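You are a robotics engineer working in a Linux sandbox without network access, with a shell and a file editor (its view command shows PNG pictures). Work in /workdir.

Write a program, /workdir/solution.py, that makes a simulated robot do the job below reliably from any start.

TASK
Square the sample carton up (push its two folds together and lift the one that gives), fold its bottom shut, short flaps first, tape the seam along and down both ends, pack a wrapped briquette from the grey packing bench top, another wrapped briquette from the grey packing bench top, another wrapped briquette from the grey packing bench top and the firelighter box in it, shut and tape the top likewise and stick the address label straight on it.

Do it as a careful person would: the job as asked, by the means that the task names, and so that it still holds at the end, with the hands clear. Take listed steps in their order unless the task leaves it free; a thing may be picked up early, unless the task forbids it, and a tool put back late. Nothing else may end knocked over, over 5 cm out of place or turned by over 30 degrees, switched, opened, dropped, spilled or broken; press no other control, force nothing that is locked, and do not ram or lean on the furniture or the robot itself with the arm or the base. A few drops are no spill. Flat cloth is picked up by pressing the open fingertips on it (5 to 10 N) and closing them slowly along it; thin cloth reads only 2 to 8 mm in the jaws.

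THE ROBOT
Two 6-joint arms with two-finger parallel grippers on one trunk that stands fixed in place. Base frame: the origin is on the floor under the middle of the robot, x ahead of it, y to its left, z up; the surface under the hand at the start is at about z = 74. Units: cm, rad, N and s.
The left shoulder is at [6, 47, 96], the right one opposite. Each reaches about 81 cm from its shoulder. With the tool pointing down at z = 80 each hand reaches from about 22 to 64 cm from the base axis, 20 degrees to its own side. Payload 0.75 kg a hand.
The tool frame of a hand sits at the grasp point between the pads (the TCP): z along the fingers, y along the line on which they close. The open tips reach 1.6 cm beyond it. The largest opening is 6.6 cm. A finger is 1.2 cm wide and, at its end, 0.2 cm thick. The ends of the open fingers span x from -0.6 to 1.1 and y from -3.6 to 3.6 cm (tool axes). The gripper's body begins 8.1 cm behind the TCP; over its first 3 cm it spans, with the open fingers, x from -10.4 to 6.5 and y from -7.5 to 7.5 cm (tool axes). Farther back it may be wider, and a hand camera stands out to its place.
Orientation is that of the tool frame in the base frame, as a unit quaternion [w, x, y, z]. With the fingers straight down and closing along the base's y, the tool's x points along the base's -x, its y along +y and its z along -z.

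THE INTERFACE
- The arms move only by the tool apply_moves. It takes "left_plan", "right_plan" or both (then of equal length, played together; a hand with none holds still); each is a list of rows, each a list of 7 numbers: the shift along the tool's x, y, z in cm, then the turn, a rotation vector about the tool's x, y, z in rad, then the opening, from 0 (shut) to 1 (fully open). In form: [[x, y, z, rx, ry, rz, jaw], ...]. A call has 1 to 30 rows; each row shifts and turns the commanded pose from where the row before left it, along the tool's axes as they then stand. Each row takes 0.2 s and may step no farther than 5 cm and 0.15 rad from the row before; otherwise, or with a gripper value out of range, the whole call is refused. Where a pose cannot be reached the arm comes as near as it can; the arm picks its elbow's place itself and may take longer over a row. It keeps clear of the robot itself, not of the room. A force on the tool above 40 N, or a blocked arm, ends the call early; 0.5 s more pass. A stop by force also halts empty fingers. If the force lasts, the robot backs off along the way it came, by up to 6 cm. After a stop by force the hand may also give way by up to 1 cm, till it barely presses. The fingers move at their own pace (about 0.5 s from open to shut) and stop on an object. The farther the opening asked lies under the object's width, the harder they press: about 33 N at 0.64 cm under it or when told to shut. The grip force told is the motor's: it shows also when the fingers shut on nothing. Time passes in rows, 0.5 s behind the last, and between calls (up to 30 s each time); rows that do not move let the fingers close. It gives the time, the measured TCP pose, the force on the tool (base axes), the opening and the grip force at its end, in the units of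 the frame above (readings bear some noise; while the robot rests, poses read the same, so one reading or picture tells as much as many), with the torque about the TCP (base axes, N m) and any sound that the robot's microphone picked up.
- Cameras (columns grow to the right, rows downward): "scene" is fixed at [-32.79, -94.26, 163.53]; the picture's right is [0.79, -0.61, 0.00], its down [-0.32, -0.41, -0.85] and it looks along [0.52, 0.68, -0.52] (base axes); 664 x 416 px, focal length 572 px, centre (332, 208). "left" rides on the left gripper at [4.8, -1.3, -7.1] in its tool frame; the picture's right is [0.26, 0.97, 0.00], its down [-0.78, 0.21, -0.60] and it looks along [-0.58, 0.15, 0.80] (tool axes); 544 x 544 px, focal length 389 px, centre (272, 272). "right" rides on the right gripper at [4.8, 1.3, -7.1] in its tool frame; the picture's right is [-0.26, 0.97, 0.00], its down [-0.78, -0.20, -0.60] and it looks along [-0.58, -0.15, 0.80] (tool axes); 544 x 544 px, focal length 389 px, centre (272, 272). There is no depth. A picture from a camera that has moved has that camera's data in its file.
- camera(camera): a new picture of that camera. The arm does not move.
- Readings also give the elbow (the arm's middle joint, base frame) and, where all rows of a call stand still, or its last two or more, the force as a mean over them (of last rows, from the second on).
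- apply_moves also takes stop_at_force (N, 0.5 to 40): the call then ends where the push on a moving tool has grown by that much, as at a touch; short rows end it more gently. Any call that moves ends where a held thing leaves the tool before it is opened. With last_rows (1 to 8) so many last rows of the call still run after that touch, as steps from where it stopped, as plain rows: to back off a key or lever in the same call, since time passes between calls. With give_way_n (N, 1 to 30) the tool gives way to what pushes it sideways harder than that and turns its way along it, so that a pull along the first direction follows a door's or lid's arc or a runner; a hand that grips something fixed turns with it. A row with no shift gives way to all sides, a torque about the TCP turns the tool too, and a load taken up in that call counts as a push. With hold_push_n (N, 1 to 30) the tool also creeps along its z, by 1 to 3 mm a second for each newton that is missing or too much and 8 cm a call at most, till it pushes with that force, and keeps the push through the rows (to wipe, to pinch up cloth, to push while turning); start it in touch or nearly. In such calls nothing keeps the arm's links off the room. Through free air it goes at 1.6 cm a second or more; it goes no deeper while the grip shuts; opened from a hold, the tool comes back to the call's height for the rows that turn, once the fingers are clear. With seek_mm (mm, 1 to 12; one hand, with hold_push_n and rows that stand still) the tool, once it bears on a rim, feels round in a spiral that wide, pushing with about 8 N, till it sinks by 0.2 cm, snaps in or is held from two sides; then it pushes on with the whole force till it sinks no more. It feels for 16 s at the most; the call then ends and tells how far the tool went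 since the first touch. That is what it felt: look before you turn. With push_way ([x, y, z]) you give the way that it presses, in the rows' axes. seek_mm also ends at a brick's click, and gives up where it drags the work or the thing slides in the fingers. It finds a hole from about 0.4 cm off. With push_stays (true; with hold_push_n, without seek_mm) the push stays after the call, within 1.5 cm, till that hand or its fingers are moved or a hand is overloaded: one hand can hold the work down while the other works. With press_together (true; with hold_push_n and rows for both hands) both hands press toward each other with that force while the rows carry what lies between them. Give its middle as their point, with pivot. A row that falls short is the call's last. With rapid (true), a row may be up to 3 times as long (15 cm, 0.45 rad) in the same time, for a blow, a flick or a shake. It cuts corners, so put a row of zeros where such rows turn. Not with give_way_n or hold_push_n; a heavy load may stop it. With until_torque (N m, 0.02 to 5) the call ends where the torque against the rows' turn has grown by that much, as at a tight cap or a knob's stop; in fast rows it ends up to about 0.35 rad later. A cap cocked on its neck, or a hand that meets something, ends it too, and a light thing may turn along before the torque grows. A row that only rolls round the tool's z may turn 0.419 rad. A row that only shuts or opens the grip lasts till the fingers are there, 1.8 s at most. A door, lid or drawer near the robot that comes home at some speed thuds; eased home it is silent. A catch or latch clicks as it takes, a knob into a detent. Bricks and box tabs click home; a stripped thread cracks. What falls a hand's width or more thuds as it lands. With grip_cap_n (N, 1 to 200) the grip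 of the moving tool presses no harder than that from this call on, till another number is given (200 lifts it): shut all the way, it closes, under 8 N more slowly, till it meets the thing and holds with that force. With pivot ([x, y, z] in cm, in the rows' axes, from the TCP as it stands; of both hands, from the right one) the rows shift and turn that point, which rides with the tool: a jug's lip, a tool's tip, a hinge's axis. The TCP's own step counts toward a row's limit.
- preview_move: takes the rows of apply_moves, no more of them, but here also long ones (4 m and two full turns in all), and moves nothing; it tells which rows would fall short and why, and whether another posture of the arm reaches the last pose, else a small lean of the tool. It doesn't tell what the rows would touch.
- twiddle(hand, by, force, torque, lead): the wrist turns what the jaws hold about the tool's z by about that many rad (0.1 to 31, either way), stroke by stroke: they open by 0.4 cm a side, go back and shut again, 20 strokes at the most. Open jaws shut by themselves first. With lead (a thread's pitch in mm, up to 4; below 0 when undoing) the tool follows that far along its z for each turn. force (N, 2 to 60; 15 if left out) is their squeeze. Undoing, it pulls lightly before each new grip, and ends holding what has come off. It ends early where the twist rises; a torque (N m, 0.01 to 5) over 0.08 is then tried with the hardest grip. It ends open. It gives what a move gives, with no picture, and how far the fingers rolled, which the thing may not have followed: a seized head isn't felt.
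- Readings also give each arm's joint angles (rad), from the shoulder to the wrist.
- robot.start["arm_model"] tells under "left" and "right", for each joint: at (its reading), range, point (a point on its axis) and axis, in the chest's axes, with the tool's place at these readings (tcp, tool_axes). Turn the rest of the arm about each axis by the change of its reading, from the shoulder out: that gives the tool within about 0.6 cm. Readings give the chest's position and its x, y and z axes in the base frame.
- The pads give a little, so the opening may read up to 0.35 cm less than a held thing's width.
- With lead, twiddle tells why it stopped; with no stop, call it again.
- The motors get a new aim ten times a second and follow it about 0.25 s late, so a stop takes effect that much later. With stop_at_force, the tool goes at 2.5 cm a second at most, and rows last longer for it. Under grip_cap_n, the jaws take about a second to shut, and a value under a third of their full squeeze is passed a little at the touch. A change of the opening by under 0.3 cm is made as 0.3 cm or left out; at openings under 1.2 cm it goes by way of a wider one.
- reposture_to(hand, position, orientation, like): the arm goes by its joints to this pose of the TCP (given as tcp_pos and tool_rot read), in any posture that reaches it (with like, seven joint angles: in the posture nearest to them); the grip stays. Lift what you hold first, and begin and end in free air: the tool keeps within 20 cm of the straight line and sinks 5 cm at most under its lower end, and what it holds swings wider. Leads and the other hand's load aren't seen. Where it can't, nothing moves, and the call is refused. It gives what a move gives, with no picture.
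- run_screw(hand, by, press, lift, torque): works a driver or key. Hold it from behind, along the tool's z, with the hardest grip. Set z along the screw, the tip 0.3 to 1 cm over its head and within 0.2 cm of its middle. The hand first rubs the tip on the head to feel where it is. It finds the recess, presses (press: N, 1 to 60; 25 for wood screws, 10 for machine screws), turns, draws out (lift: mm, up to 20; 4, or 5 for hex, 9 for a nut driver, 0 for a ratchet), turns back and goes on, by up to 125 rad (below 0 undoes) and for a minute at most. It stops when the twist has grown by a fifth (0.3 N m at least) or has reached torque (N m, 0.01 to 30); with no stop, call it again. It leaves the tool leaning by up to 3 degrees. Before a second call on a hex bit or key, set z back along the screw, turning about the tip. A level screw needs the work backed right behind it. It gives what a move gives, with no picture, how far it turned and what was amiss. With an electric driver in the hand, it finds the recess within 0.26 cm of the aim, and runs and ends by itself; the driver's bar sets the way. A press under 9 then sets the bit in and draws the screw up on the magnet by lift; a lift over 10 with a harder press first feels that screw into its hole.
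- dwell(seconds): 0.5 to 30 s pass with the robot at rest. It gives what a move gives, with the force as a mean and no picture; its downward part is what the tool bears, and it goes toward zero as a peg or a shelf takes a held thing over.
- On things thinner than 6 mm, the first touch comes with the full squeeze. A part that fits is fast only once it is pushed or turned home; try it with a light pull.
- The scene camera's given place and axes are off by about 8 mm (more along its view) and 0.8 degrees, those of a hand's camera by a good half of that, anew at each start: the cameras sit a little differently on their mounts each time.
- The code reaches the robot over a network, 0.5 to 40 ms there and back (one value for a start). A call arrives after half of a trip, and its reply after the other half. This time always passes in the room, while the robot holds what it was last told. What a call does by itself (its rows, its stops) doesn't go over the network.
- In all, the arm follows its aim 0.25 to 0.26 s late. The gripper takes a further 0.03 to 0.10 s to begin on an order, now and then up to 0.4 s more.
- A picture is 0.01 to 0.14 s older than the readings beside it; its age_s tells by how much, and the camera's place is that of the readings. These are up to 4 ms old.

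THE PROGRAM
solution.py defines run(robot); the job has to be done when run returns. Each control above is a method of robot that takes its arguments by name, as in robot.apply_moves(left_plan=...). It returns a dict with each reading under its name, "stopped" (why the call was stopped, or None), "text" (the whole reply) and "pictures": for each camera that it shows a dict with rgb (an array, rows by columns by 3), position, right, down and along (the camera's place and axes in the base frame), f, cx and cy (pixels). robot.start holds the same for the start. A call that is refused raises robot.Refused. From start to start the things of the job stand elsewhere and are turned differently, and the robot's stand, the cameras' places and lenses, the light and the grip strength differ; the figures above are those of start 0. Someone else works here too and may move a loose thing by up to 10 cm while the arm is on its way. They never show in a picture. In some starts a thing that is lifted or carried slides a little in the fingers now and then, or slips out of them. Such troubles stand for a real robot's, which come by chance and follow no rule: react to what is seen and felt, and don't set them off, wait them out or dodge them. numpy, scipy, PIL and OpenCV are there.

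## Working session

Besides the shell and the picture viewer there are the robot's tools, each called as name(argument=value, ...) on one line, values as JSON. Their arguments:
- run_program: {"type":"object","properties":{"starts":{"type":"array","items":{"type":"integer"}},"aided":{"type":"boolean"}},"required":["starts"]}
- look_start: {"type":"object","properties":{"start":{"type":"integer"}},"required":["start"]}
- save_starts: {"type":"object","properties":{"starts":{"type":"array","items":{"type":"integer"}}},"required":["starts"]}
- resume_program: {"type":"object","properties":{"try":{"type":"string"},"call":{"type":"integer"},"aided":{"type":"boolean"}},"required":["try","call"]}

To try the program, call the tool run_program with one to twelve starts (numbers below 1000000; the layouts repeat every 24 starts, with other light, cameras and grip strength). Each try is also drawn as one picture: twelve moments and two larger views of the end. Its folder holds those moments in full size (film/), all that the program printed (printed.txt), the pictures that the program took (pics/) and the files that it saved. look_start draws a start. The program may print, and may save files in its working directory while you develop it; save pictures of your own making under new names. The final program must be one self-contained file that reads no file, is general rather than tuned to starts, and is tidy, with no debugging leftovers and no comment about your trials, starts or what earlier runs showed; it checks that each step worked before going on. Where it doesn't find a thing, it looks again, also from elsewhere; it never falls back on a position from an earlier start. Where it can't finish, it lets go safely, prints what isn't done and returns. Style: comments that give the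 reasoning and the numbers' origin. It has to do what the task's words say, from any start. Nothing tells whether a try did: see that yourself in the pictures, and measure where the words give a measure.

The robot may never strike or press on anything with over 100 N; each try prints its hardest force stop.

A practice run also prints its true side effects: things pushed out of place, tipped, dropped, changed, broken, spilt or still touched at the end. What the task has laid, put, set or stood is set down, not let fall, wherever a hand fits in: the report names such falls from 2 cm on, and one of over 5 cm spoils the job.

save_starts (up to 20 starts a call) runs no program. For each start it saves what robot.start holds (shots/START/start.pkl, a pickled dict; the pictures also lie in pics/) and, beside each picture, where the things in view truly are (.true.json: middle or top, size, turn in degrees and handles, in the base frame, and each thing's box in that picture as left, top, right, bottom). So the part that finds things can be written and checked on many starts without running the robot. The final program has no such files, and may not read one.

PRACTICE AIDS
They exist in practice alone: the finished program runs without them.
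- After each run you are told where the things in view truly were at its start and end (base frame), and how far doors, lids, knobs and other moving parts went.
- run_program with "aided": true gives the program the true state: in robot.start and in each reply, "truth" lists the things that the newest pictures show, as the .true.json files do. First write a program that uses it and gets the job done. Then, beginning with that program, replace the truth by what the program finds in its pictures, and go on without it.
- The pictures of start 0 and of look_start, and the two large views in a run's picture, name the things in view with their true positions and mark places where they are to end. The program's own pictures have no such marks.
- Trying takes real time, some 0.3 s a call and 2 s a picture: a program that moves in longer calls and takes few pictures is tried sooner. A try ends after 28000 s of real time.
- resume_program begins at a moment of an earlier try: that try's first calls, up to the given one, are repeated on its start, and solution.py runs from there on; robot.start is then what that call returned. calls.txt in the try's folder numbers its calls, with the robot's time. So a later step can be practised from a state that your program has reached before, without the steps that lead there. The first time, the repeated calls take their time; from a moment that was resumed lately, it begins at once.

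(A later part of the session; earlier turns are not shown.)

```bash
cd /workdir && cat runs/085_start104/out.txt | grep -v "repost\|grasp the" | cut -c1-150 | head -70
```

```text
#294 l [36.9 49.6 86.4] d [ 0. -0.  0.] r0.2 F [ 0.  0. -0.] g 6.58  
#295 l [ 31.5  43.7 107.9] d [ 0.  -0.  -0.1] r0.1 F [-0. -2. -1.] g 6.58  
#298 l [ 28.4  56.6 104.4] d [ 0.1  0.  -0. ] r0.3 F [0. 1. 2.] g 6.58  
     kind 0 0.44 [49.7 44.9 76.9 12.1]
     kind 1 1.10 [50.0 43.4 78.8 16.5]
     kind 2 0.53 [52.3 43.0 76.4 17.0]
     kind 3 0.89 [50.0 43.3 79.0 16.2] ([50.1, 43.3, 78.6], 17.0, 90)
  NO ROOM roll the tape gun over [3, 1, 1, -4]  l/19: bench r15 s17 -1.1;
  !! #300  < wrapped return_gun see_gun roll_gun plan choose choose>
Trying to gun: there is no room to roll the tape gun over.
#303 l [ 41.4  36.1 107.8] d [-0.   0.1  0. ] r0.1 F [-4.  1. -2.] g 6.58  
#306 l [ 38.2  48.9 104.5] d [ 0.  -0.1 -0. ] r0.3 F [4. 1. 1.] g 6.58  
     kind 0 0.42 [50.3 43.8 76.9 8.3]
     kind 1 1.08 [50.1 43.5 78.8 17.0]
     kind 2 0.48 [50.6 42.5 76.4 18.2]
     kind 3 0.81 [50.1 43.3 79.0 16.6] ([50.1, 43.3, 78.6], 17.0, 90)
  NO ROOM roll the tape gun over [3, 1, 0.5, -4]  l/19: bench r15 s17 -1.1;
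  !! #308  < wrapped return_gun see_gun roll_gun plan choose choose>
Trying to gun: there is no room to roll the tape gun over.
tip 72  l/19: bench r15 s17 -1.1; carton r12 s25 -3.5;
#311 l [44.3 41.7 84.1] d [0.  0.  0.1] r0.2 F [-3. -1.  0.] g 4.98  
#312 l [44.3 41.7 77.1] d [-0.1  0.1 -0. ] r0.3 F [-0.  1.  2.] g 4.98  
#313 l [44.3 41.7 77.1] d [-0.1  0.1 -0.1] r0.2 F [1. 1. 8.] g 3.38  
#314 l [44.3 45.5 78. ] d [0.8 0.6 2.2] r10.9 F [-0.  0. -4.] g 3.38 stopped in row 29 (left hand): the arm was blocked (forearm on something outside)
stopped in row 29 (left hand): the arm was blocked (forearm on something outside); the commanded pose is now the measured one
#315 l [45.1 46.  80.1] d [ 0.   0.1 -0. ] r0.0 F [ 0.  0. -2.] g 4.99  {'hardest press of base, trunk or arm so far': '34 N'}
#318 l [46.8 49.2 83.7] d [-0.2  0.1 -0.4] r0.8 F [-1. -1. -4.] g 4.99  {'hardest press of base, trunk or arm so far': '34 N'}
#319 l [43.3 49.2 87.2] d [-0.2  0.  -0.4] r1.7 F [ 4. -2. -6.] g 5.05  {'hardest press of base, trunk or arm so far': '34 N'}
#320 l [ 42.1  38.  106.3] d [ 0.   0.1 -0.2] r0.6 F [ 1. -0. -2.] g 6.55  {'hardest press of base, trunk or arm so far': '34 N'}
#321 l [ 41.4  36.2 107.9] d [-0.   0.  -0.2] r0.4 F [-0. -0. -2.] g 6.55  {'hardest press of base, trunk or arm so far': '34 N'}
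#324 l [ 38.3  49.  104.5] d [ 0.2 -0.1  0. ] r0.3 F [5. 0. 1.] g 6.55  {'hardest press of base, trunk or arm so far': '34 N'}
     kind 0 0.37 [52.6 56.4 76.9 -51.4]
     kind 1 0.34 [47.9 58.3 78.8 144.4]
     kind 2 1.06 [53.2 56.9 76.4 -31.8]
     kind 3 0.34 [48.5 60.4 79.0 132.4] ([50.1, 43.3, 78.6], 17.0, 90)
   roll the tape gun over [3, 1, 1, -4] 0.5  l/19: bench r15 s17 0.5;
#327 l [48.7 61.7 84.1] d [0.  0.  0.1] r0.2 F [-4. -1.  0.] g 4.95  {'hardest press of base, trunk or arm so far': '34 N'}
#328 l [48.7 61.7 77.1] d [0.  0.1 0.1] r0.6 F [1. 0. 1.] g 4.95  {'hardest press of base, trunk or arm so far': '34 N'}
#329 l [48.7 61.7 77.1] d [-0.1  0.1  0.1] r0.4 F [-0. -0.  3.] g 2.17  {'hardest press of base, trunk or arm so far': '34 N'}
#330 l [33.8 46.6 79.7] d [-0.1  0.  -0.1] r1.6 F [ 0.  1. -2.] g 2.17  {'hardest press of base, trunk or arm so far': '34 N'}
#331 l [30.6 43.5 79.6] d [ 0.1  0.1 -0.1] r1.5 F [ 2.  1. -2.] g 2.17  {'hardest press of base, trunk or arm so far': '34 N'}
#332 l [30.6 43.5 79.6] d [0.1 0.  0.1] r0.4 F [1. 1. 2.] g 4.96  {'hardest press of base, trunk or arm so far': '34 N'}
#333 l [28.8 48.9 81.4] d [-0.  -0.1 -0. ] r0.3 F [-1. -2. -3.] g 4.96  {'hardest press of base, trunk or arm so far': '34 N'}
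#334 l [ 28.   37.5 110.3] d [0.1 0.1 0. ] r0.3 F [ 0.  0. -2.] g 6.57  {'hardest press of base, trunk or arm so far': '34 N'}
#337 l [ 24.8  50.3 106.9] d [0.1 0.1 0.1] r0.2 F [2. 2. 2.] g 6.57  {'hardest press of base, trunk or arm so far': '34 N'}
     kind 0 0.73 [20.5 33.7 76.9 -169.7]
     kind 1 0.42 [38.5 38.1 78.8 8.9]
     kind 2 0.94 [39.3 36.9 76.4 10.0]
     kind 3 0.40 [39.3 36.2 79.0 -5.1] ([50.1, 43.3, 78.6], 17.0, 90)
   roll the tape gun over [0, 1, 0, 0] 0.5  l/19: bench r15 s17 0.5; carton r1 s12 0.5;
#340 l [29.8 37.  84.1] d [0.2 0.2 0.2] r0.6 F [-4.  2.  3.] g 4.96  {'hardest press of base, trunk or arm so far': '34 N'}
#341 l [29.8 37.  77.1] d [ 2.5 -1.1  6.3] r7.0 F [-0. -0.  4.] g 4.96 stopped in row 4 (left hand): the force on the tool passed its limit at 41 N (t
  !! #341  < wrapped return_gun see_gun roll_gun go go play>
Trying to gun: stopped in row 4 (left hand): the force on the tool passed its limit at 41 N (the readings are from after the stop); the commanded pose
#344 l [28.1 37.7 85.4] d [-0.  -0.  -0.1] r0.3 F [ 3. -0. -2.] g 4.96  {'hardest press of base, trunk or arm so far': '34 N'}
#345 l [ 30.   31.3 107.3] d [-0.1 -0.1 -0.1] r0.3 F [-2.  2. -2.] g 6.57  {'hardest press of base, trunk or arm so far': '34 N'}
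#348 l [ 26.8  44.1 104. ] d [-0.1 -0.1  0.1] r0.3 F [ 2. -0.  1.] g 6.57  {'hardest press of base, trunk or arm so far': '34 N'}
     kind 0 0.74 [20.6 33.6 76.9 -169.7]
     kind 1 0.43 [21.1 35.4 78.8 -170.3]
     kind 2 0.90 [39.2 36.9 76.4 10.4]
     kind 3 0.40 [38.8 35.6 79.0 -5.4] ([50.1, 43.3, 78.6], 17.0, 90)
   roll the tape gun over [0, 1, 0, 0] 0.4  l/19: bench r15 s17 0.5; carton r1 s12 0.4;
#351 l [29.7 36.9 84.1] d [-0.   0.  -0.1] r0.1 F [ 1. -0.  2.] g 4.96  {'hardest press of base, trunk or arm so far': '34 N'}
#352 l [29.7 36.9 77.1] d [ 0.   0.1 -0. ] r0.3 F [0. 0. 2.] g 4.96  {'hardest press of base, trunk or arm so far': '34 N'}
#353 l [29.7 36.9 77.1] d [ 0.   0.1 -0.1] r0.3 F [0. 1. 4.] g 2.17  {'hardest press of base, trunk or arm so far': '34 N'}
#354 l [29.6 37.6 79.6] d [-0.1  0.  -0.1] r0.9 F [-1. -1.  1.] g 2.17  {'hardest press of base, trunk or arm so far': '34 N'}
#355 l [29.6 37.6 79.6] d [-0.   0.1 -0.1] r0.3 F [-0. -0.  2.] g 4.96  {'hardest press of base, trunk or arm so far': '34 N'}
#356 l [28.6 43.2 81.4] d [-0.  -0.  -0.1] r0.2 F [-1. -1. -4.] g 4.96  {'hardest press of base, trunk or arm so far': '34 N'}
#357 l [ 30.   31.3 110.3] d [-0.  -0.  -0.2] r0.4 F [ 1. -1. -2.] g 6.57  {'hardest press of base, trunk or arm so far': '34 N'}
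#360 l [ 26.8  44.1 107. ] d [-0. -0.  0.] r0.3 F [3. 0. 2.] g 6.57  {'hardest press of base, trunk or arm so far': '34 N'}
```

```bash
cd /workdir && wc -l src2/*.py && cat exp/o.py && tail -40 runs/085_start104/out.txt
```

```text
   128 src2/a_geom.py
   178 src2/b_arm.py
   311 src2/c_bot.py
    72 src2/d_things.py
   202 src2/e_view.py
   253 src2/f_find.py
   153 src2/g_look.py
   205 src2/h_ways.py
   134 src2/i_hand.py
   661 src2/j_job.py
    72 src2/z_dev.py
  2369 total
ATTEMPTS=2
_l=Kind.likeliest
def lk(s,v,a):
    r=_l(s,v,a)
    if s in FALLEN_GUNS: print('     kind',FALLEN_GUNS.index(s),'%.2f'%r[0],f1([*r[2]@vec(9.34,1.7,0),bearing(r[2].x)]),*[(t['centre'],t['yaw'],t.get('tilt')) for t in [JJ[0].robot.truth.get('red tape gun')] if t and s is FALLEN_GUNS[3]])
    return r
Kind.likeliest=lk;JJ=[];Job.loud=2
def main(j):
    JJ.append(j);j.recover();j.attempt('gun',j.return_gun)
    for seq in ((72,),(-80,),(-80,-60),):
        for k,d in enumerate(seq):
            g=j.things['tape gun']
            if k:
                j.gun_fell=True;rg=j.roll_gun;j.roll_gun=lambda g:(_ for _ in ()).throw(Trouble('x'))
                with contextlib.suppress(Trouble): j.see_gun()
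                del j.roll_gun;g=j.things['tape gun']
            hold=Aim(g.inv()@Pose(g@(3,0,0)+.7*Z,lean(-heading(bearing(g.x)),0)),5);w=tipping_way(g,hold,d,(6 if d>0 else -3)*Y,-30 if d>0 else 10);W={'left':grasp_way(g,hold)+w[1:]+[w[-1].back(6)]}
            print('tip',d,why(j,W,ignore=('tape gun',),touch=('bench',)))
            try: j.begin(W);j.go(rest=2,left=W['left'][1]);j.grip('left',0);j.go(step=1,turn=.05,left=w[1:]);j.grip('left',5);j.go(left=W['left'][-1])
            except Trouble as e: print(e);j.grip('left',5);j.recover()
        j.gun_fell=True;j.attempt('gun',j.return_gun)
#421 l [31.5 40.2 77.1] d [-0.1 -0.  -0.1] r0.3 F [-0. -2.  6.] g 2.17  {'hardest press of base, trunk or arm so far': '46 N'}
#422 l [30.6 43.5 79.6] d [-0.1 -0.  -0.1] r1.2 F [-1. -1. -2.] g 2.17  {'hardest press of base, trunk or arm so far': '46 N'}
#423 l [30.6 43.5 79.6] d [-0.   0.1  0. ] r0.1 F [-0. -1.  2.] g 4.96  {'hardest press of base, trunk or arm so far': '46 N'}
#424 l [28.8 48.9 81.4] d [-0.1 -0.1 -0.1] r0.1 F [-2. -2. -3.] g 4.96  {'hardest press of base, trunk or arm so far': '46 N'}
#425 l [ 28.   37.5 110.3] d [-0.1  0.1  0. ] r0.1 F [ 0.  1. -2.] g 6.57  {'hardest press of base, trunk or arm so far': '46 N'}
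#428 l [ 24.8  50.3 106.9] d [-0.1 -0.   0.1] r0.1 F [2. 1. 2.] g 6.57  {'hardest press of base, trunk or arm so far': '46 N'}
     kind 0 0.76 [20.3 34.4 76.9 -161.2]
     kind 1 0.70 [20.4 36.4 78.8 -163.8]
     kind 2 0.94 [38.4 40.3 76.4 18.4]
     kind 3 0.39 [38.5 38.3 79.0 -5.2] ([38.1, 40.2, 76.7], 20.0, 176)
   roll the tape gun over [0, 1, 0, 0] -0.4  l/19: bench r15 s17 0.5; robot r18 s26 -0.4;
#431 l [29.  39.  84.1] d [-0.1  0.1  0. ] r0.3 F [ 0. -0.  1.] g 4.96  {'hardest press of base, trunk or arm so far': '46 N'}
#432 l [29.  39.  77.1] d [-0.3  0.2 -0.1] r0.6 F [1. 0. 2.] g 4.96  {'hardest press of base, trunk or arm so far': '46 N'}
#433 l [29.  39.  77.1] d [-0.2  0.2 -0.1] r0.3 F [ 2. -0.  3.] g 2.17  {'hardest press of base, trunk or arm so far': '46 N'}
#434 l [28.8 39.6 79.6] d [-0.1  0.  -0.1] r0.6 F [-1. -1.  1.] g 2.22  {'hardest press of base, trunk or arm so far': '46 N'}
#435 l [28.8 39.6 79.6] d [-0.1  0.  -0.1] r0.3 F [-1. -1.  2.] g 5.03  {'hardest press of base, trunk or arm so far': '46 N'}
#436 l [27.  45.  81.4] d [ 0.   0.  -0.1] r0.2 F [-1. -1. -4.] g 5.03  {'hardest press of base, trunk or arm so far': '46 N'}
#437 l [30.5 45.  84.9] d [-0.1  0.  -0. ] r0.3 F [-1. -2. -2.] g 5.03  {'hardest press of base, trunk or arm so far': '46 N'}
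#438 l [ 29.   34.5 110.3] d [-0.1  0.  -0.1] r0.4 F [-0.  0. -2.] g 6.6  {'hardest press of base, trunk or arm so far': '46 N'}
#441 l [ 25.8  47.2 107. ] d [-0.2  0.1  0. ] r0.2 F [2. 0. 1.] g 6.6  {'hardest press of base, trunk or arm so far': '46 N'}
     kind 0 0.38 [37.1 42.0 76.9 28.9]
     kind 1 0.66 [21.7 31.9 78.8 -154.3]
     kind 2 0.86 [39.0 38.9 76.4 28.6]
     kind 3 0.40 [39.3 36.9 79.0 8.1] ([38.1, 40.2, 76.7], 20.0, 176)
  NO ROOM roll the tape gun over [0, 1, 1, 0]  l/19: bench r15 s17 0.5; robot r18 s26 -1.1; room r18 s25 0.3; carton r3 s12 -1.5;
  !! #443  < wrapped return_gun see_gun roll_gun plan choose choose>
Trying to gun: there is no room to roll the tape gun over.
#444 reposture left [ 0.    0.    0.    0.01 -0.   -0.    0.  ]
#445 reposture right [ 0.    0.02  0.    0.01 -0.    0.    0.  ]
#446 l [ 29.5  32.5 107.3] d [-0.1  0.   0. ] r0.2 F [-3.  2. -2.] g 6.6  {'hardest press of base, trunk or arm so far': '46 N'}
#449 l [ 26.3  45.3 104. ] d [-0.2 -0.  -0. ] r0.5 F [ 2. -0.  1.] g 6.6  {'hardest press of base, trunk or arm so far': '46 N'}
     kind 0 0.69 [22.2 30.0 76.9 -151.3]
     kind 1 0.41 [38.9 36.9 78.8 11.7]
     kind 2 0.89 [39.0 39.0 76.4 28.7]
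     kind 3 0.39 [38.4 36.6 79.0 7.6] ([38.7, 38.8, 76.7], 30.0, 176)
  NO ROOM roll the tape gun over [0, 1, 1, 0]  l/19: bench r15 s17 0.5; robot r18 s26 -1.1; room r18 s25 0.3; carton r1 s12 -1.5;
  !! #451  < wrapped return_gun see_gun roll_gun plan choose choose>
Trying to gun: there is no room to roll the tape gun over.
#452 reposture left [ 0.    0.    0.    0.01 -0.   -0.    0.  ]
#453 reposture right [ 0.    0.02  0.    0.01 -0.    0.    0.  ]
```

```bash
cd /workdir && cat src2/j_job.py
```

```text
# ----------------------------------------------------------------------------------------------
# The job, step by step. Each step begins from what is seen, so that it can be tried again.
# ----------------------------------------------------------------------------------------------

def apart(a, b):
    """How far two poses of the carton are apart: the shift plus the swing of its ends."""
    return norm((a.p - b.p)[:2]) + 15 * norm(a.x - b.x)


def turns(start, goal):
    return norm(goal.x - start.x) > .05


def sliding(start, goal, count=9):
    """Poses along the carton's straight way over the bench."""
    turn = bearing(goal.x) - bearing(start.x)
    return [Pose(start.p + t * (goal.p - start.p), about(Z, t * turn) @ start.R)
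            for t in np.linspace(0, 1, count)]


ATTEMPTS = 5
SQUARING_LEANS = [(12,), (20,), (28,), (40,)]  # the flatter, the farther the right hand reaches


class Job(Handler):
    def __init__(self, robot):
        super().__init__(robot)
        self.spot = None  # where the carton stands to be folded, taped and packed
        self.gun_home = None
        self.packed = []
        self.label_taken = False
        self.laying = None  # while a hand has the label: that hand, and its way onto the carton

    # -- making room

    def standing(self, up, spot=None):
        """The carton's pose at the work spot. Bottom up, it stands on its open top flaps."""
        spot = spot or self.spot
        return Pose(spot.p + (LID if up == TOP else LONG_HINGE + FLAP) * Z, axes(up * Z, x=spot.x))

    def choose_spot(self):
        """The work spot. At its best the seam points at the right shoulder, since that arm is stiff
        only lengthwise."""
        best, fixed = flat((37, 19), 63), self.boxes("carton", "robot", *GOODS)
        swing = vec(*itertools.product(range(-12, 13, 2), range(-14, 15, 2), (3, 7)))

        def worth(spot):
            plate = (spot @ (-28, 4.5, 0))[0] - PLATE  # where the gun's roll comes at the near end
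            reach = [most - norm((spot.p - self.arms[hand].shoulder)[:2])  # for folding the flaps
                     for hand, most in zip(HANDS, (44.5, 78.5))]
            return min(plate, *reach, box_distance(spot @ swing, fixed).min(), 3) - .02 * apart(spot, best)

        self.spot = max((flat((x, y), degrees) for x in range(max(34, int(self.front) + 10), 42)
                         for y in range(10, 29) for degrees in range(63, 73, 3)), key=worth)

    def flat_room(self, poses):
        """The room round the flat carton at each pose. It passes under the robot's plate."""
        points = vec(*itertools.product(np.linspace(-18.5, 18.5, 11), [0], np.linspace(-12.7, 12.7, 9)))
        return box_distance(np.array([pose @ points for pose in poses]),
                            self.boxes("carton", "robot", *GOODS)).min(1)

    def slides(self, start, goal):
        room = self.flat_room(sliding(start, goal))
        return room.min() > min(room[0] - .1, .8)

    def squaring_room(self, pose, beat):
        carton = self.carton.at(pose)
        room = box_distance(carton.skewed(90).points(), self.boxes("carton", *GOODS)).min() - .7
        if room > beat:
            most, how = self.roomiest(SQUARING_LEANS, functools.partial(squaring_ways, carton), 1,
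                                      beat, touch=("bench",), ignore=("carton", *GOODS))
            room = min(room, most, 0 if how == SQUARING_LEANS[-1] else 9)  # that is a last resort
        return room

    def squaring_route(self):
        """Poses from where the flat carton lies to the nearest place where it can be squared."""
        now = self.carton.pose
        # From these bearings both hands can take it on from there.
        bearings = [b for b in (bearing(now.x), 67, 74, 81, 88) if 58 < b < 98]
        room = self.squaring_room(now, -1) if bearing(now.x) in bearings else -1
        most, best = (room + .9, [now]) if room > -.4 else (-.3, None)
        places = [flat_carton(*place).pose for place in itertools.product(
            range(max(33, int(self.front) + 9), 40), range(11, 35), bearings)]
        # Before it is turned it may be slid off what is in its way, into the right hand's reach.
        vias = [now] + [Pose((x, y, now.p[2]), now.R) for x in range(29, 45, 3) for y in range(14, 41, 3)]
        vias = [via for via in vias if norm((via @ (-15, 0, -10) - self.arms["right"].shoulder)[:2]) < 69]
        for place in sorted(places, key=lambda place: apart(place, now)):
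            if most >= 1.3:
                break
            if self.flat_room([place])[0] < .8 or (room := self.squaring_room(place, most)) <= most:
                continue
            for via in sorted(vias if turns(now, place) else [now],
                              key=lambda via: 2 * apart(via, now) + apart(via, place)):
                if self.slides(via, place) and self.slides(now, via):
                    most, best = room + .2, [now, place] if apart(via, now) < 1.5 else [now, via, place]
                    break
        return best

    def clear(self, keep_out):
        """Move the goods out of the given boxes."""
        for name in sorted(GOODS, key=lambda name: self.things[name].p[1]):
            spheres = KINDS[name].spheres
            if (box_distance(self.things[name] @ spheres[:, :3], keep_out) < spheres[:, 3]).any():
                self.see(name, self.nearer_hand(name))
                self.shift(name, self.places(name, self.things[name].p, keep_out))

    def drag(self, goal):
        """Slide the flat carton under the fingertips, as far as they get in one go.

        Turning it takes both hands, far apart.
        """
        now = self.carton.pose

        def way(hand, along, across, degrees, roll):
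            spot = along * self.arms[hand].side, .9, across
            points = [pose @ spot for pose in sliding(now, goal, 5)]
            how = bearing(points[2] - self.arms[hand].shoulder), degrees, roll
            pull = 3 * unit(points[-1] - points[0])  # against the bench's friction
            return [poke(points[0] + 4 * Z, *how), poke(points[0], *how), poke(points[0], *how, -8 * Z),
                    *[poke(p, *how, pull - 8 * Z) for p in points], poke(points[-1], *how, -8 * Z),
                    poke(points[-1], *how), poke(points[-1] + 4 * Z, *how)]

        def options(*alongs):
            return itertools.product(alongs, (0, -5, 5, -10, 10), (10, 25, 40), (0, 90, -90))

        try:
            if turns(now, goal):
                hows = self.choose_pair("turn the carton", options(15), way, .7, poke=("carton", "bench"))
                ways = {hand: way(hand, *hows[hand]) for hand in HANDS}
            else:
                ways = self.plan("slide the carton", options(0, 5), lambda *how: {"left": way("left", *how)},
                                 .7, poke=("carton", "bench"))
        except Trouble:
            if apart(now, goal) < 5:
                raise
            return self.drag(sliding(now, goal)[5])
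        self.begin(ways)
        self.note_carton(*map(self.carton.at, sliding(goal, now, 4)))
        self.go(step=.7, **{hand: way[1:-3] for hand, way in ways.items()})
        # The soft arms stop short; aiming beyond by as much again brings them there.
        self.go(step=.7, **{hand: [Aim(way[-4].pose + np.clip(self.lag(hand), -1, 1) * vec(1.5, 1.5, 0), 0,
                                       way[-4].push[:3])] * 3 + way[-3:] for hand, way in ways.items()})

    def make_room(self):
        self.gun_home = self.gun_home or self.things["tape gun"]
        self.choose_spot()
        for _ in range(6):
            self.see_carton()
            route = self.squaring_route()
            if not route and norm(self.things["tape gun"].p - self.gun_home.p) < 4:
                self.pick_gun()  # it goes back to its own place after its first use
                self.put("left", self.gun_home + 8 * Y)
                route = self.squaring_route()
            if not route:
                raise Trouble("there is no place to square the carton")
            swept = sum(map(sliding, route, route[1:]), route)
            self.clear([block(pose, (-20, -1, -14), (20, 9, 14)) for pose in swept]
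                       + [block(route[-1], (-24, -1, -6), (28, 9, 6)),  # for the squaring hands
                          block(self.spot, (-14, -15, 0), (14, 15, 9)),
                          block(self.spot, (-19, -5, 0), (19, 5, 9)),  # for the cameras, as it is turned
                          block(self.gun_home, (-9, -9, -3), (25, 11, 3))])
            if len(route) == 1:
                return
            self.drag(route[1])
        raise Trouble("the flat carton does not slide to its place")

    # -- the carton

    def square(self):
        self.see_carton()
        if self.carton.skew < 80:
            before = self.carton
            ways = self.plan("square the carton", SQUARING_LEANS, functools.partial(squaring_ways, before),
                             1, -.6, touch=("bench",), ignore=("carton",))
            self.begin(ways)
            self.note_carton(*[before.skewed(skew) for skew in (88, 60, 30, 2)])
            self.go(step=.8, **{hand: way[1:6] for hand, way in ways.items()})
            if norm(self.where("left") @ TOE - self.where("right") @ TOE) < LENGTH + WIDTH - .5:
                self.go(step=.8, rest=15, **{hand: way[6:-5] for hand, way in ways.items()})
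                self.go(step=.8, **{hand: way[-5:] for hand, way in ways.items()})
            else:  # it has come up still flat, and is laid down again
                self.go(step=.8, **{hand: way[4::-1] for hand, way in ways.items()})
            self.see_carton()
        if self.carton.skew < 80:
            raise Trouble("the carton does not stay square")

    def turning_ways(self, carton, up):
        if carton.up == up:
            degrees, options = 0, [(90 - 90 * up + askew, slope, slope) for askew in (0, 30, -30, 55, -55)
                                   for slope in (30, 20, 45)]
        elif carton.up:
            degrees, options = -180, itertools.product((20, 0, 45, -20), (-40, -25), (40, 28, 50))
        else:  # fingertips that stand askew to the creases keep the open tube from racking
            degrees, options = 90, itertools.product((-45, -60, -120, -90), (35, 20, 50), (20, 5, -20))
        way = functools.partial(turning_way, carton, self.standing(up), degrees)
        both = self.choose_pair("turn the carton over", options, way, need=-.5, ignore=("carton",))
        return {hand: way(hand, *both[hand]) for hand in HANDS}

    def stand(self, up):
        """See that the carton stands at the work spot with this end up."""
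        self.see_carton()
        if self.carton.up != up or apart(self.carton.pose, self.spot) > 3:
            self.recover()
            ways = self.turning_ways(self.carton, up)
            self.begin(ways)
            self.note_carton(self.carton.at(self.standing(up)), self.carton)
            self.go(step=1, **{hand: way[1:] for hand, way in ways.items()})
            self.see_carton()
        if self.carton.up != up or apart(self.carton.pose, self.spot) > 5:
            raise Trouble("the carton does not stand where it was set")

    def bend(self, flaps, degrees):
        """Note the angle that some upper flaps should now have."""
        carton = copy.deepcopy(self.carton)
        carton.flaps[carton.up][list(flaps)] = degrees
        self.note_carton(carton)

    def fold_short(self, end):
        """Fold the short flaps in and crease them: if they spring back to under 79 degrees, their
        sides bar the long flaps. Only a bend to 135 degrees, held for a while, or more does that."""
        def way(hand, *how):
            return short_flap_way(self.carton, 1 if hand == "left" else 3, *how)

        self.stand(end)
        options = itertools.product((125, 117, 109, 102), (135, -135, 110, -110))
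        hows = self.choose_pair("fold the short flaps", options, way, 1, -1, ignore=("carton",))
        self.follow({hand: way(hand, *hows[hand]) for hand in HANDS}, step=.7)
        self.bend((1, 3), 54)
        self.see_carton()
        if min(self.carton.flaps[end][1::2]) < 30:
            raise Trouble("a short flap has stayed up")
        for i in (1, 3):
            self.crease(i)

    def crease(self, i):
        # The empty carton's flaps are pinched right against their walls. Over the goods they dip
        # only so far, and are held there instead.
        empty = self.carton.up == BOTTOM
        stages = [(.5, 7, OPEN), (.5, 3.5, OPEN), (1.5, 1.5, OPEN)]
        stages += ([(1.5, -3.8, OPEN), (.8, -3.8, 3), (.15, -3.8, 0)] if empty else
                   [(1.5, -2, OPEN), (-.2, -3.7, OPEN)])
        ways = self.plan("crease a flap", [(1,), (-1,)],
                         lambda way_round: {"left": crease_way(self.carton, i, way_round, stages)},
                         need=-.5, ignore=("carton",))
        self.follow(ways, step=.7, rest=4)
        for seconds in (1,) if empty else (20, 20):
            self.wait(seconds)
        self.go(step=.7, left=ways["left"][-2:0:-1] + ways["left"][1::-1])
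        self.bend([i], 84)

    def long_flaps(self):
        """The numbers of the long flaps: the one toward the robot, then the far one."""
        return (2, 0) if self.carton.pose.y @ self.carton.lid.y > 0 else (0, 2)

    def backing(self, i):
        """The right hand's way that sets its fingertips against a long wall."""
        wall, lid = self.carton.flap(self.carton.up, i, 0), self.carton.lid

        def ways(along, depth, turn, degrees, roll):
            toward = bearing(lid.x) + turn * np.sign(wall.y @ lid.y)
            return {"right": [poke(wall @ (0, -.8 - out, -depth) + along * lid.x, toward, degrees, roll,
                                   force * wall.y) for out, force in ((1.8, 0), (0, .1))]}

        options = itertools.product((-5.5, -7.5, -9.3), (2, 1), (35, 50, 25, 15), (55, 70, 45, 35), (90, -90))
        return self.plan("back the carton", options, ways, .1, -1, poke=("carton",))["right"]

    def holding_down(self, i):
        """The right hand's way that presses the empty carton on the bench by an upright long flap."""
        return self.plan("hold the carton down", itertools.product((42, 47, 52, 58), (5.8, 6.3), (0, 180)),
                         lambda *how: {"right": pinch_way(self.carton, i, *how)},
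                         .5, -1, touch=("carton",))["right"]

    def swing_long(self, i, goal, seconds, steady):
        """The left hand swings a long flap to `goal` degrees, the right going the way `steady` first.

        The crease takes 6 to 9 N, under which the arms give way by centimetres. So the force is
        sent along with each aim, and corrected by how far the hand lags.
        """
        carton, way, across = self.carton, np.sign(goal), self.carton.lid.y
        options = itertools.product((0, 20, -20, 35, -35, 50, -50), (0, 180))
        how = self.choose("fold a long flap", options,
                          lambda *how: {"left": hook_way(carton, i, goal, *how), "right": steady[-1]},
< truncated lines 285-344 >
...n on the bench beside the gun's lane, so that the roller cannot push it."""
        lid = self.carton.lid

        def ways(along, turn, degrees, roll):
            return {"right": [poke(lid @ (along, -6.2, up), bearing(lid.x) + turn, degrees, roll, -force * Z)
                              for up, force in ((3.5, 0), (.5, 0), (.5, 19))]}

        options = itertools.product((-4, -6, -8), (55, 45, 38, 32), (40, 50, 57), (0, 25, -25))
        with self.keeping_out(block(lid, (-24, -3.5, -6), (20, 3.5, 32))):
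            chosen = self.plan("hold the carton", options, ways, .6, -1, touch=("carton",))
        self.follow(chosen, step=.7)

    def gun_hold(self, pose):
        """The hold on the gun, off by the few degrees that keep the wrist's roll from its ends."""
        turn, = self.choose("grasp the tape gun", [(0,), (4,), (-4,), (8,), (-8,)],
                            lambda turn: {"left": grasp_way(pose, twisted(GUN_HOLD, turn))},
                            .8, ignore=("tape gun",), touch=("bench",))
        return twisted(GUN_HOLD, turn)

    def roll_gun(self, gun):
        """Give the fallen gun a quarter turn toward its proper side. It settles the last bit itself."""
        home = self.gun_home

        def way(along, way_round, part, aside):
            hold = Aim(gun.inv() @ Pose(gun @ (along, 0, 0) + .7 * Z,
                                        lean(way_round * heading(bearing(gun.x)), 0)), 5)
            turn = (bearing(home.x) - bearing(gun.x) + 180) % 360 - 180
            rolling = tipping_way(gun, hold, 72 if gun.y[2] < -.5 else -72,
                                  part * (home.p - gun.p) + aside * Y, part * turn)
            return {"left": grasp_way(gun, hold) + rolling[1:] + [rolling[-1].back(6)]}

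        ways = self.plan("roll the tape gun over", itertools.product((3, 0), (-1, 1), (1, .5, 0), (0, -4, 4)),
                         way, 1, -.5, ignore=("tape gun",), touch=("bench",))
        self.begin(ways)
        self.go(rest=2, left=ways["left"][1])
        self.grip("left", 0)
        self.go(step=1, turn=.05, left=ways["left"][2:-1])
        self.grip("left", 5)
        self.go(step=1, left=ways["left"][-1])
        self.note("tape gun", ways["left"][-2] @ ways["left"][1].pose.inv() @ gun)

    def see_gun(self):
        for _ in range(4 * self.gun_fell):
            p = self.things["tape gun"] @ (7, 0, 0)
            views = [self.look("left", p, p + eye) for eye in ((-10, -8, 38), (-14, 8, 34))]
            merit, _, gun = max((kind.likeliest(views, self.free_cells("tape gun", 0))
                                 for kind in FALLEN_GUNS), key=lambda match: match[0])
            if merit < .8:
                break
            self.note("tape gun", gun)
            self.gun_fell = gun.z[2] < .5
            if not self.gun_fell:
                break
            self.roll_gun(gun)
        self.see("tape gun", "left")

    def pick_gun(self):
        self.see_gun()
        self.pick("left", "tape gun", self.gun_hold(self.things["tape gun"]))
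        self.held["left"] = "tape gun", self.gun_hold(self.gun_home), self.gun_home

    def return_gun(self):
        """See that the gun lies at its own place, even if it has slipped on the way."""
        for _ in range(3):
            if "left" in self.held:
                self.put("left", self.held["left"][2])
            self.see_gun()
            if apart(self.things["tape gun"], self.gun_home) < 3.5:
                return
            self.pick_gun()
        raise Trouble("the tape gun does not come to lie at its place")

    def take_gun(self, legs):
        """Hold the gun over the seam. Gives its pose in the hand, as the other hand's camera sees it."""
        if "left" not in self.held:
            self.pick_gun()
        lid, in_hand = self.carton.lid, GUN_HOLD.pose.inv()
        self.begin({"left": gun_way(lid, in_hand, sum(legs, READY) + AWAY)})
        self.go(left=gun_way(lid, in_hand, READY))
        view = self.look("right", lid @ (10, 0, 16), lid @ (-26, -3, 17))
        self.check_hold("left")
        view.mask(load=False)
        in_hand = fit_held_gun(view, self.where("left"), in_hand)
        if not in_hand:
            self.gun_swings = True
            raise Trouble("the tape gun has turned in the fingers")
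        self.burden("left", "tape gun", Aim(in_hand.inv()))
        return in_hand

    def roll_tape(self, in_hand, legs):
        lid, pressing = self.carton.lid, ()

        def roll(*track, rest=0):
            self.go(step=.7, rest=rest, left=gun_way(lid, in_hand, track))
            self.check_hold("left")

        for leg in legs:
            roll(*pressing, *leg, rest=2)
            # The hand's lag tells where the card really is, and 1 cm makes 4 N.
            pressing, normal = leg[-1:], lid.x if leg[-1][1] else Z
            lid = lid - normal * np.clip(self.lag("left") @ normal, -.8, .8)
        roll((END, -4, *pressing[0][2:]))
        # Pressing on the wall twists the gun between the pads: the roller drops by 11 times what
        # they part. Too low, the tape roll would meet the carton's edge before the blade cuts.
        up = min(TAIL + self.lag("left")[2] + 11 * (self.opening("left") - TAPE_GUN.width), -4)
        roll((END, up, *pressing[0][2:]))
        # Tilting the gun back brings its blade onto the tape, at about 42 degrees.
        for tilt in range(53, 30, -3):
            roll((END, up, tilt, -3, 0))
            if "snap" in self.heard:
                break
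        roll(*AWAY, rest=3)
        self.go(step=1, right=[self.aim("right"), self.aim("right") + 6 * Z])

    def tack(self, end):
        """One hand cannot hold the flaps shut and keep out of the gun's lane as well. So a first
        piece of tape, over the seam's far half, holds them for the long one."""
        self.stand(end)
        in_hand = self.take_gun(TACK)
        self.hold_seam()
        self.roll_tape(in_hand, TACK)
        self.see_carton()
        if min(self.carton.flaps[end][::2]) < 80:
            raise Trouble("the tape does not hold the flaps")

    def tape(self, end):
        self.stand(end)
        in_hand = self.take_gun(STRIP)
        self.hold_side()
        self.roll_tape(in_hand, STRIP)
        self.attempt("put the tape gun back", self.return_gun)
        views, lid = self.see_carton(), self.carton.lid
        for aside in (0, 6, None):  # a finger may hide an end
            if taped(views, lid):
                return
            if aside is not None:
                views += [self.look(hand, lid @ (14 * side, aside, -7), lid @ (25 * side, 7 * side, 15))
                          for hand, side in zip(HANDS, (1, -1))]
        raise Trouble("the tape is not all along the seam and down both ends")

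    # -- packing

    def pack(self, n):
        """Only the left hand reaches into the carton; the right lays out for it what is too far."""
        waiting = [name for name in (GOODS[:3] if n < 3 else GOODS) if name not in self.packed]
        name = max(waiting, key=lambda name: self.things[name].p[1] if name in self.things else -99)
        self.stand(TOP)
        for fallen in waiting:  # what slipped from the hand over the carton has landed in it
            if fallen in self.things and (abs(self.carton.lid.inv() @ self.things[fallen].p) < (10, 6, 11)).all():
                self.note(fallen, None)
                return self.packed.append(fallen)
        ways = functools.partial(packing_ways, self.carton.lid, n)
        # Inside the carton the gripper's mount has to lean out over a long wall.
        rooms = [self.roomiest([(hold, 90), (hold, -90)], ways, 1, -.3, poke=("bench", "carton"))
                 for hold in all_holds(name, ((20, 3), (15, 2.5), (20, 2.5), (15, 2)), [0])]
        options = [option for _, option in sorted(rooms, key=lambda found: -found[0]) if option]

        def first_fit(pose):
            return next((option for option in options if self.fits("left", name, pose, option[0])), None)

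        self.see(name, self.nearer_hand(name))
        if not first_fit(self.things[name]):
            self.shift(name, (place for place in self.places(name, vec(29, 0, 0), [])
                                         if first_fit(place - .7 * Y) and first_fit(place + .7 * Y)))
            self.see(name, "left")
        if not first_fit(self.things[name]):
            raise Trouble(f"the left hand cannot take the {name}")
        hold, way_round = first_fit(self.things[name])
        way = ways(hold, way_round)["left"]
        self.pick("left", name, hold)
        self.begin({"left": way})
        for aim in way[1:]:
            self.go(step=1, turn=.05, left=aim)
            if self.lag("left")[2] < -.7:  # it has come to rest on something that has rolled there
                break
        self.check_hold("left")
        self.packed.append(name)
        self.let_go("left", .8)
        self.go(step=1, left=[self.aim("left").back(4), way[0].pose])
        self.note_carton(self.carton)

    # -- the label

    def labelling_ways(self):
        """A hand, and its ways to peel the label off and to lay it on; None if there is no room."""
        label, lid = self.things["label"], self.carton.lid
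        for swing, hand, way_round in itertools.product((0, 20, -20, 35, -35), HANDS[::-1], (-1, 1)):
            peeling = peeling_way(label, way_round, swing)
            if self.rate({hand: peeling}, touch=("label",))[0] > .3:
                # The leaflet shows it lengthwise on one long flap; this keeps 1 cm to the edge.
                for turn, across in itertools.product((0, 180), (3, -3)):
                    laying = laying_way(lid @ flat((0, across), turn, 0), way_round, swing)
                    if self.rate({hand: laying}, touch=("carton",))[0] > .2:
                        return hand, peeling, laying
        return None

    def push_aside(self):
        """Push the shut carton along its seam till it no longer stands before the label."""
        carton, lid = self.carton, self.carton.lid
        for off in range(6, 21, 2):
            self.note_carton(carton.moved((off - 1) * lid.x, 0))
            if self.labelling_ways():
                break
        self.note_carton(carton)

        def ways(hand, degrees):
            return {hand: [Aim(placed(lean(lid.x, degrees), TOE, lid @ (on - LENGTH / 2, 0, up)), OPEN)
                           for on, up in ((-2.5, 2), (-2.5, -5), (off, -5), (off - 3, -5), (off - 3, 2))]}

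        pushing = self.plan("push the carton aside", itertools.product(HANDS, (25, 40)), ways, .5,
                            ignore=("carton",))
        self.begin(pushing)
        self.note_carton(carton.moved(off * lid.x, 0), carton)
        self.go(step=.7, **{hand: way[1:] for hand, way in pushing.items()})
        self.see_carton()

    def peel_label(self):
        self.see("label", self.nearer_hand("label"))
        if not self.labelling_ways():
            self.push_aside()
        if not self.labelling_ways():
            raise Trouble("there is no room to take the label")
        hand, way, laying = self.labelling_ways()
        self.begin({hand: way})
        self.go(step=.7, rest=2, **{hand: way[1]})
        self.grip(hand, 0)
        self.burden(hand, "label", Aim(self.things["label"].inv() @ way[1].pose))
        self.laying, self.label_taken = (hand, laying), True
        self.go(step=.5, **{hand: way[2:]})

    def lay_label(self):
        hand, way = self.laying
        self.begin({hand: way})
        self.go(step=.5, rest=2, **{hand: way[1:-3]})
        self.burden(hand)
        self.laying = None
        self.go(rest=3, **{hand: way[-3]})
        self.go(step=.5, **{hand: way[-2:]})

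    def stuck_label(self):
        """The label's pose on the carton, or None if it is not there."""
        lid, views = self.carton.lid, []
        for eye in ((0, 8, 25), (8, 3, 31)):
            views.append(self.look("left", lid.p, lid @ eye))
            label = STUCK_LABEL.find(views, norm((MAP - lid.p)[..., :2]) < 8)
            if label:
                return label
        return None

    def label(self):
        self.see_carton()
        if not (self.laying or self.label_taken and self.stuck_label()):
            self.peel_label()
        if self.laying:
            self.lay_label()
        label = self.stuck_label()
        if not label:
            raise Trouble("the label is not to be seen on the carton")
        self.press_on(label)

    def check_label(self):
        self.see_carton()
        label = self.stuck_label()
        if not label or abs(label.x @ self.carton.lid.y) > sin(8):
            raise Trouble("the label does not lie straight on the carton")

    def press_on(self, label):
        def ways(turn):
            return {"left": [Aim(placed(lean(turn * label.x, 0), BALL, label @ (along, 0, up)), gap, -force * Z)
                             for along, gap in ((0, 0), (0, 5.4), (2.3, 2), (4.6, 5.4), (-2.3, 2), (-4.6, 5.4))
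                             for up, force in ((2.5, 0), (.5, 0), (.5, 12), (.5, 12), (.5, 12), (.5, 0), (2.5, 0))]}

        self.follow(self.plan("press the label on", [(1,), (-1,)], ways, touch=("carton",)), step=.7)

    # -- the whole

    def steps(self):
        def shut(end, name):
            return [(f"fold the {name}'s short flaps", self.fold_short, end),
                    (f"fold the {name}'s long flaps", self.fold_long, end),
                    (f"tack the {name} shut", self.tack, end), (f"tape the {name}", self.tape, end)]

        return [("find the things", self.survey), ("make room", self.make_room),
                ("square the carton", self.square), *shut(BOTTOM, "bottom"),
                ("turn the carton over and open its top", self.open_top),
                *[(f"pack the {name}", self.pack, n) for n, name in enumerate(GOODS)],
                *shut(TOP, "top"), ("stick the label on", self.label),
                ("have it straight", self.check_label)]

    def finish(self):
        self.recover()
        for hand in HANDS:
            self.park(hand)

    def attempt(self, what, step, *args):
        for _ in range(ATTEMPTS):
            try:
                step(*args)
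                return True
            except (Trouble, self.robot.Refused) as trouble:
                print(f"Trying to {what}: {trouble}.")
                with contextlib.suppress(Trouble, self.robot.Refused):
                    self.recover()
        return False


def run(robot):
    job = Job(robot)
    steps = job.steps()
    while steps and job.attempt(*steps[0]):
        del steps[0]
    tidying = [("put the tape gun back", job.return_gun)] if job.gun_home else []
    tidying.append(("get the hands clear", job.finish))
    steps += [step for step in tidying if not job.attempt(*step)]
    if steps:
        print("Not done: " + "; ".join(step[0] for step in steps) + ".")
    else:
        print("The carton is packed, taped and labelled.")
```

```bash
cd /workdir && sed -n 283,346p src2/j_job.py
```

```text
        how = self.choose("fold a long flap", options,
                          lambda *how: {"left": hook_way(carton, i, goal, *how), "right": steady[-1]},
                          .7, -1.5, touch=("carton",))
        whole = hook_way(carton, i, goal, *how)
        self.follow({"right": steady}, step=.7)
        self.follow({"left": whole[:3]})
        self.bend([i], .58 * goal)
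        aim, extra, more, done, first = whole[2], np.zeros(3), 0, 0, carton.flaps[carton.up][i]
        count = math.ceil(abs(goal - first) / 8)
        for _ in range(2 * count + 4):
            done += norm(self.lag("left")) < 1.1
            if done > count + 1:
                self.wait(seconds)
                break
            extra += self.needed_force("left", 15) - aim.push[:3]
            aim = hook(carton, i, way, np.interp(done, (0, count), (first, goal)), *how, min(4 * done, 7))
            aim.push[:3] += extra
            # Held down, the carton gets most of the counterforce from the bench.
            more = np.clip(more + .7 * self.lag("right") @ across, -4, 4)
            counter = (more - (.9 if way > 0 else .3) * aim.push[:3] @ across) * across
            self.go(step=.7, left=aim, right=Aim(steady[-1].pose, 0, steady[-1].push[:3] + counter))
        self.go(step=.7, left=whole[-1], right=steady[-1])
        self.go(step=.7, right=steady[::-1])

    def fold_long(self, end):
        """Held flat for 25 s, a long flap springs back only to 52 degrees. From 45 degrees on, one
        open hand can press both down."""
        self.stand(end)
        near, far = self.long_flaps()
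        for i, steady in ((far, self.holding_down), (near, self.backing)):
            if self.carton.flaps[end][i] < 44:
                self.swing_long(i, 92, 25, steady(2 - i))
                self.see_carton()
            if self.carton.flaps[end][i] < 44:
                raise Trouble("a long flap has not folded")

    def open_top(self):
        """The gripper fits into the carton only with its mount out over a long wall."""
        self.stand(TOP)
        far = self.long_flaps()[1]
        self.swing_long(far, -75, 3, self.holding_down(2 - far))
        self.see_carton()
        if self.carton.flaps[TOP][far] > -28:
            raise Trouble("the far flap has not opened out")

    # -- taping

    def hold_seam(self):
        """Press both long flaps down with the right hand's open fingers, near its end of the seam."""
        lid = self.carton.lid

        def ways(degrees):
            return {"right": [Aim(placed(lean(lid.x, degrees), HEEL, lid @ (-8, 0, up)), gap, -force * Z)
                              for up, gap, force in ((9, OPEN, 0), (3, OPEN, 5), (0, 4.6, 10), (0, 4.6, 17))]}

        self.follow(self.plan("hold the flaps", [(48,), (52,)], ways, ignore=("carton",)), step=.7)
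        self.bend((0, 2), 90)
        if norm(self.lag("right")) > 2:
            raise Trouble("the flaps do not go down")

    def hold_side(self):
        """Press the carton on the bench beside the gun's lane, so that the roller cannot push it."""
        lid = self.carton.lid
```

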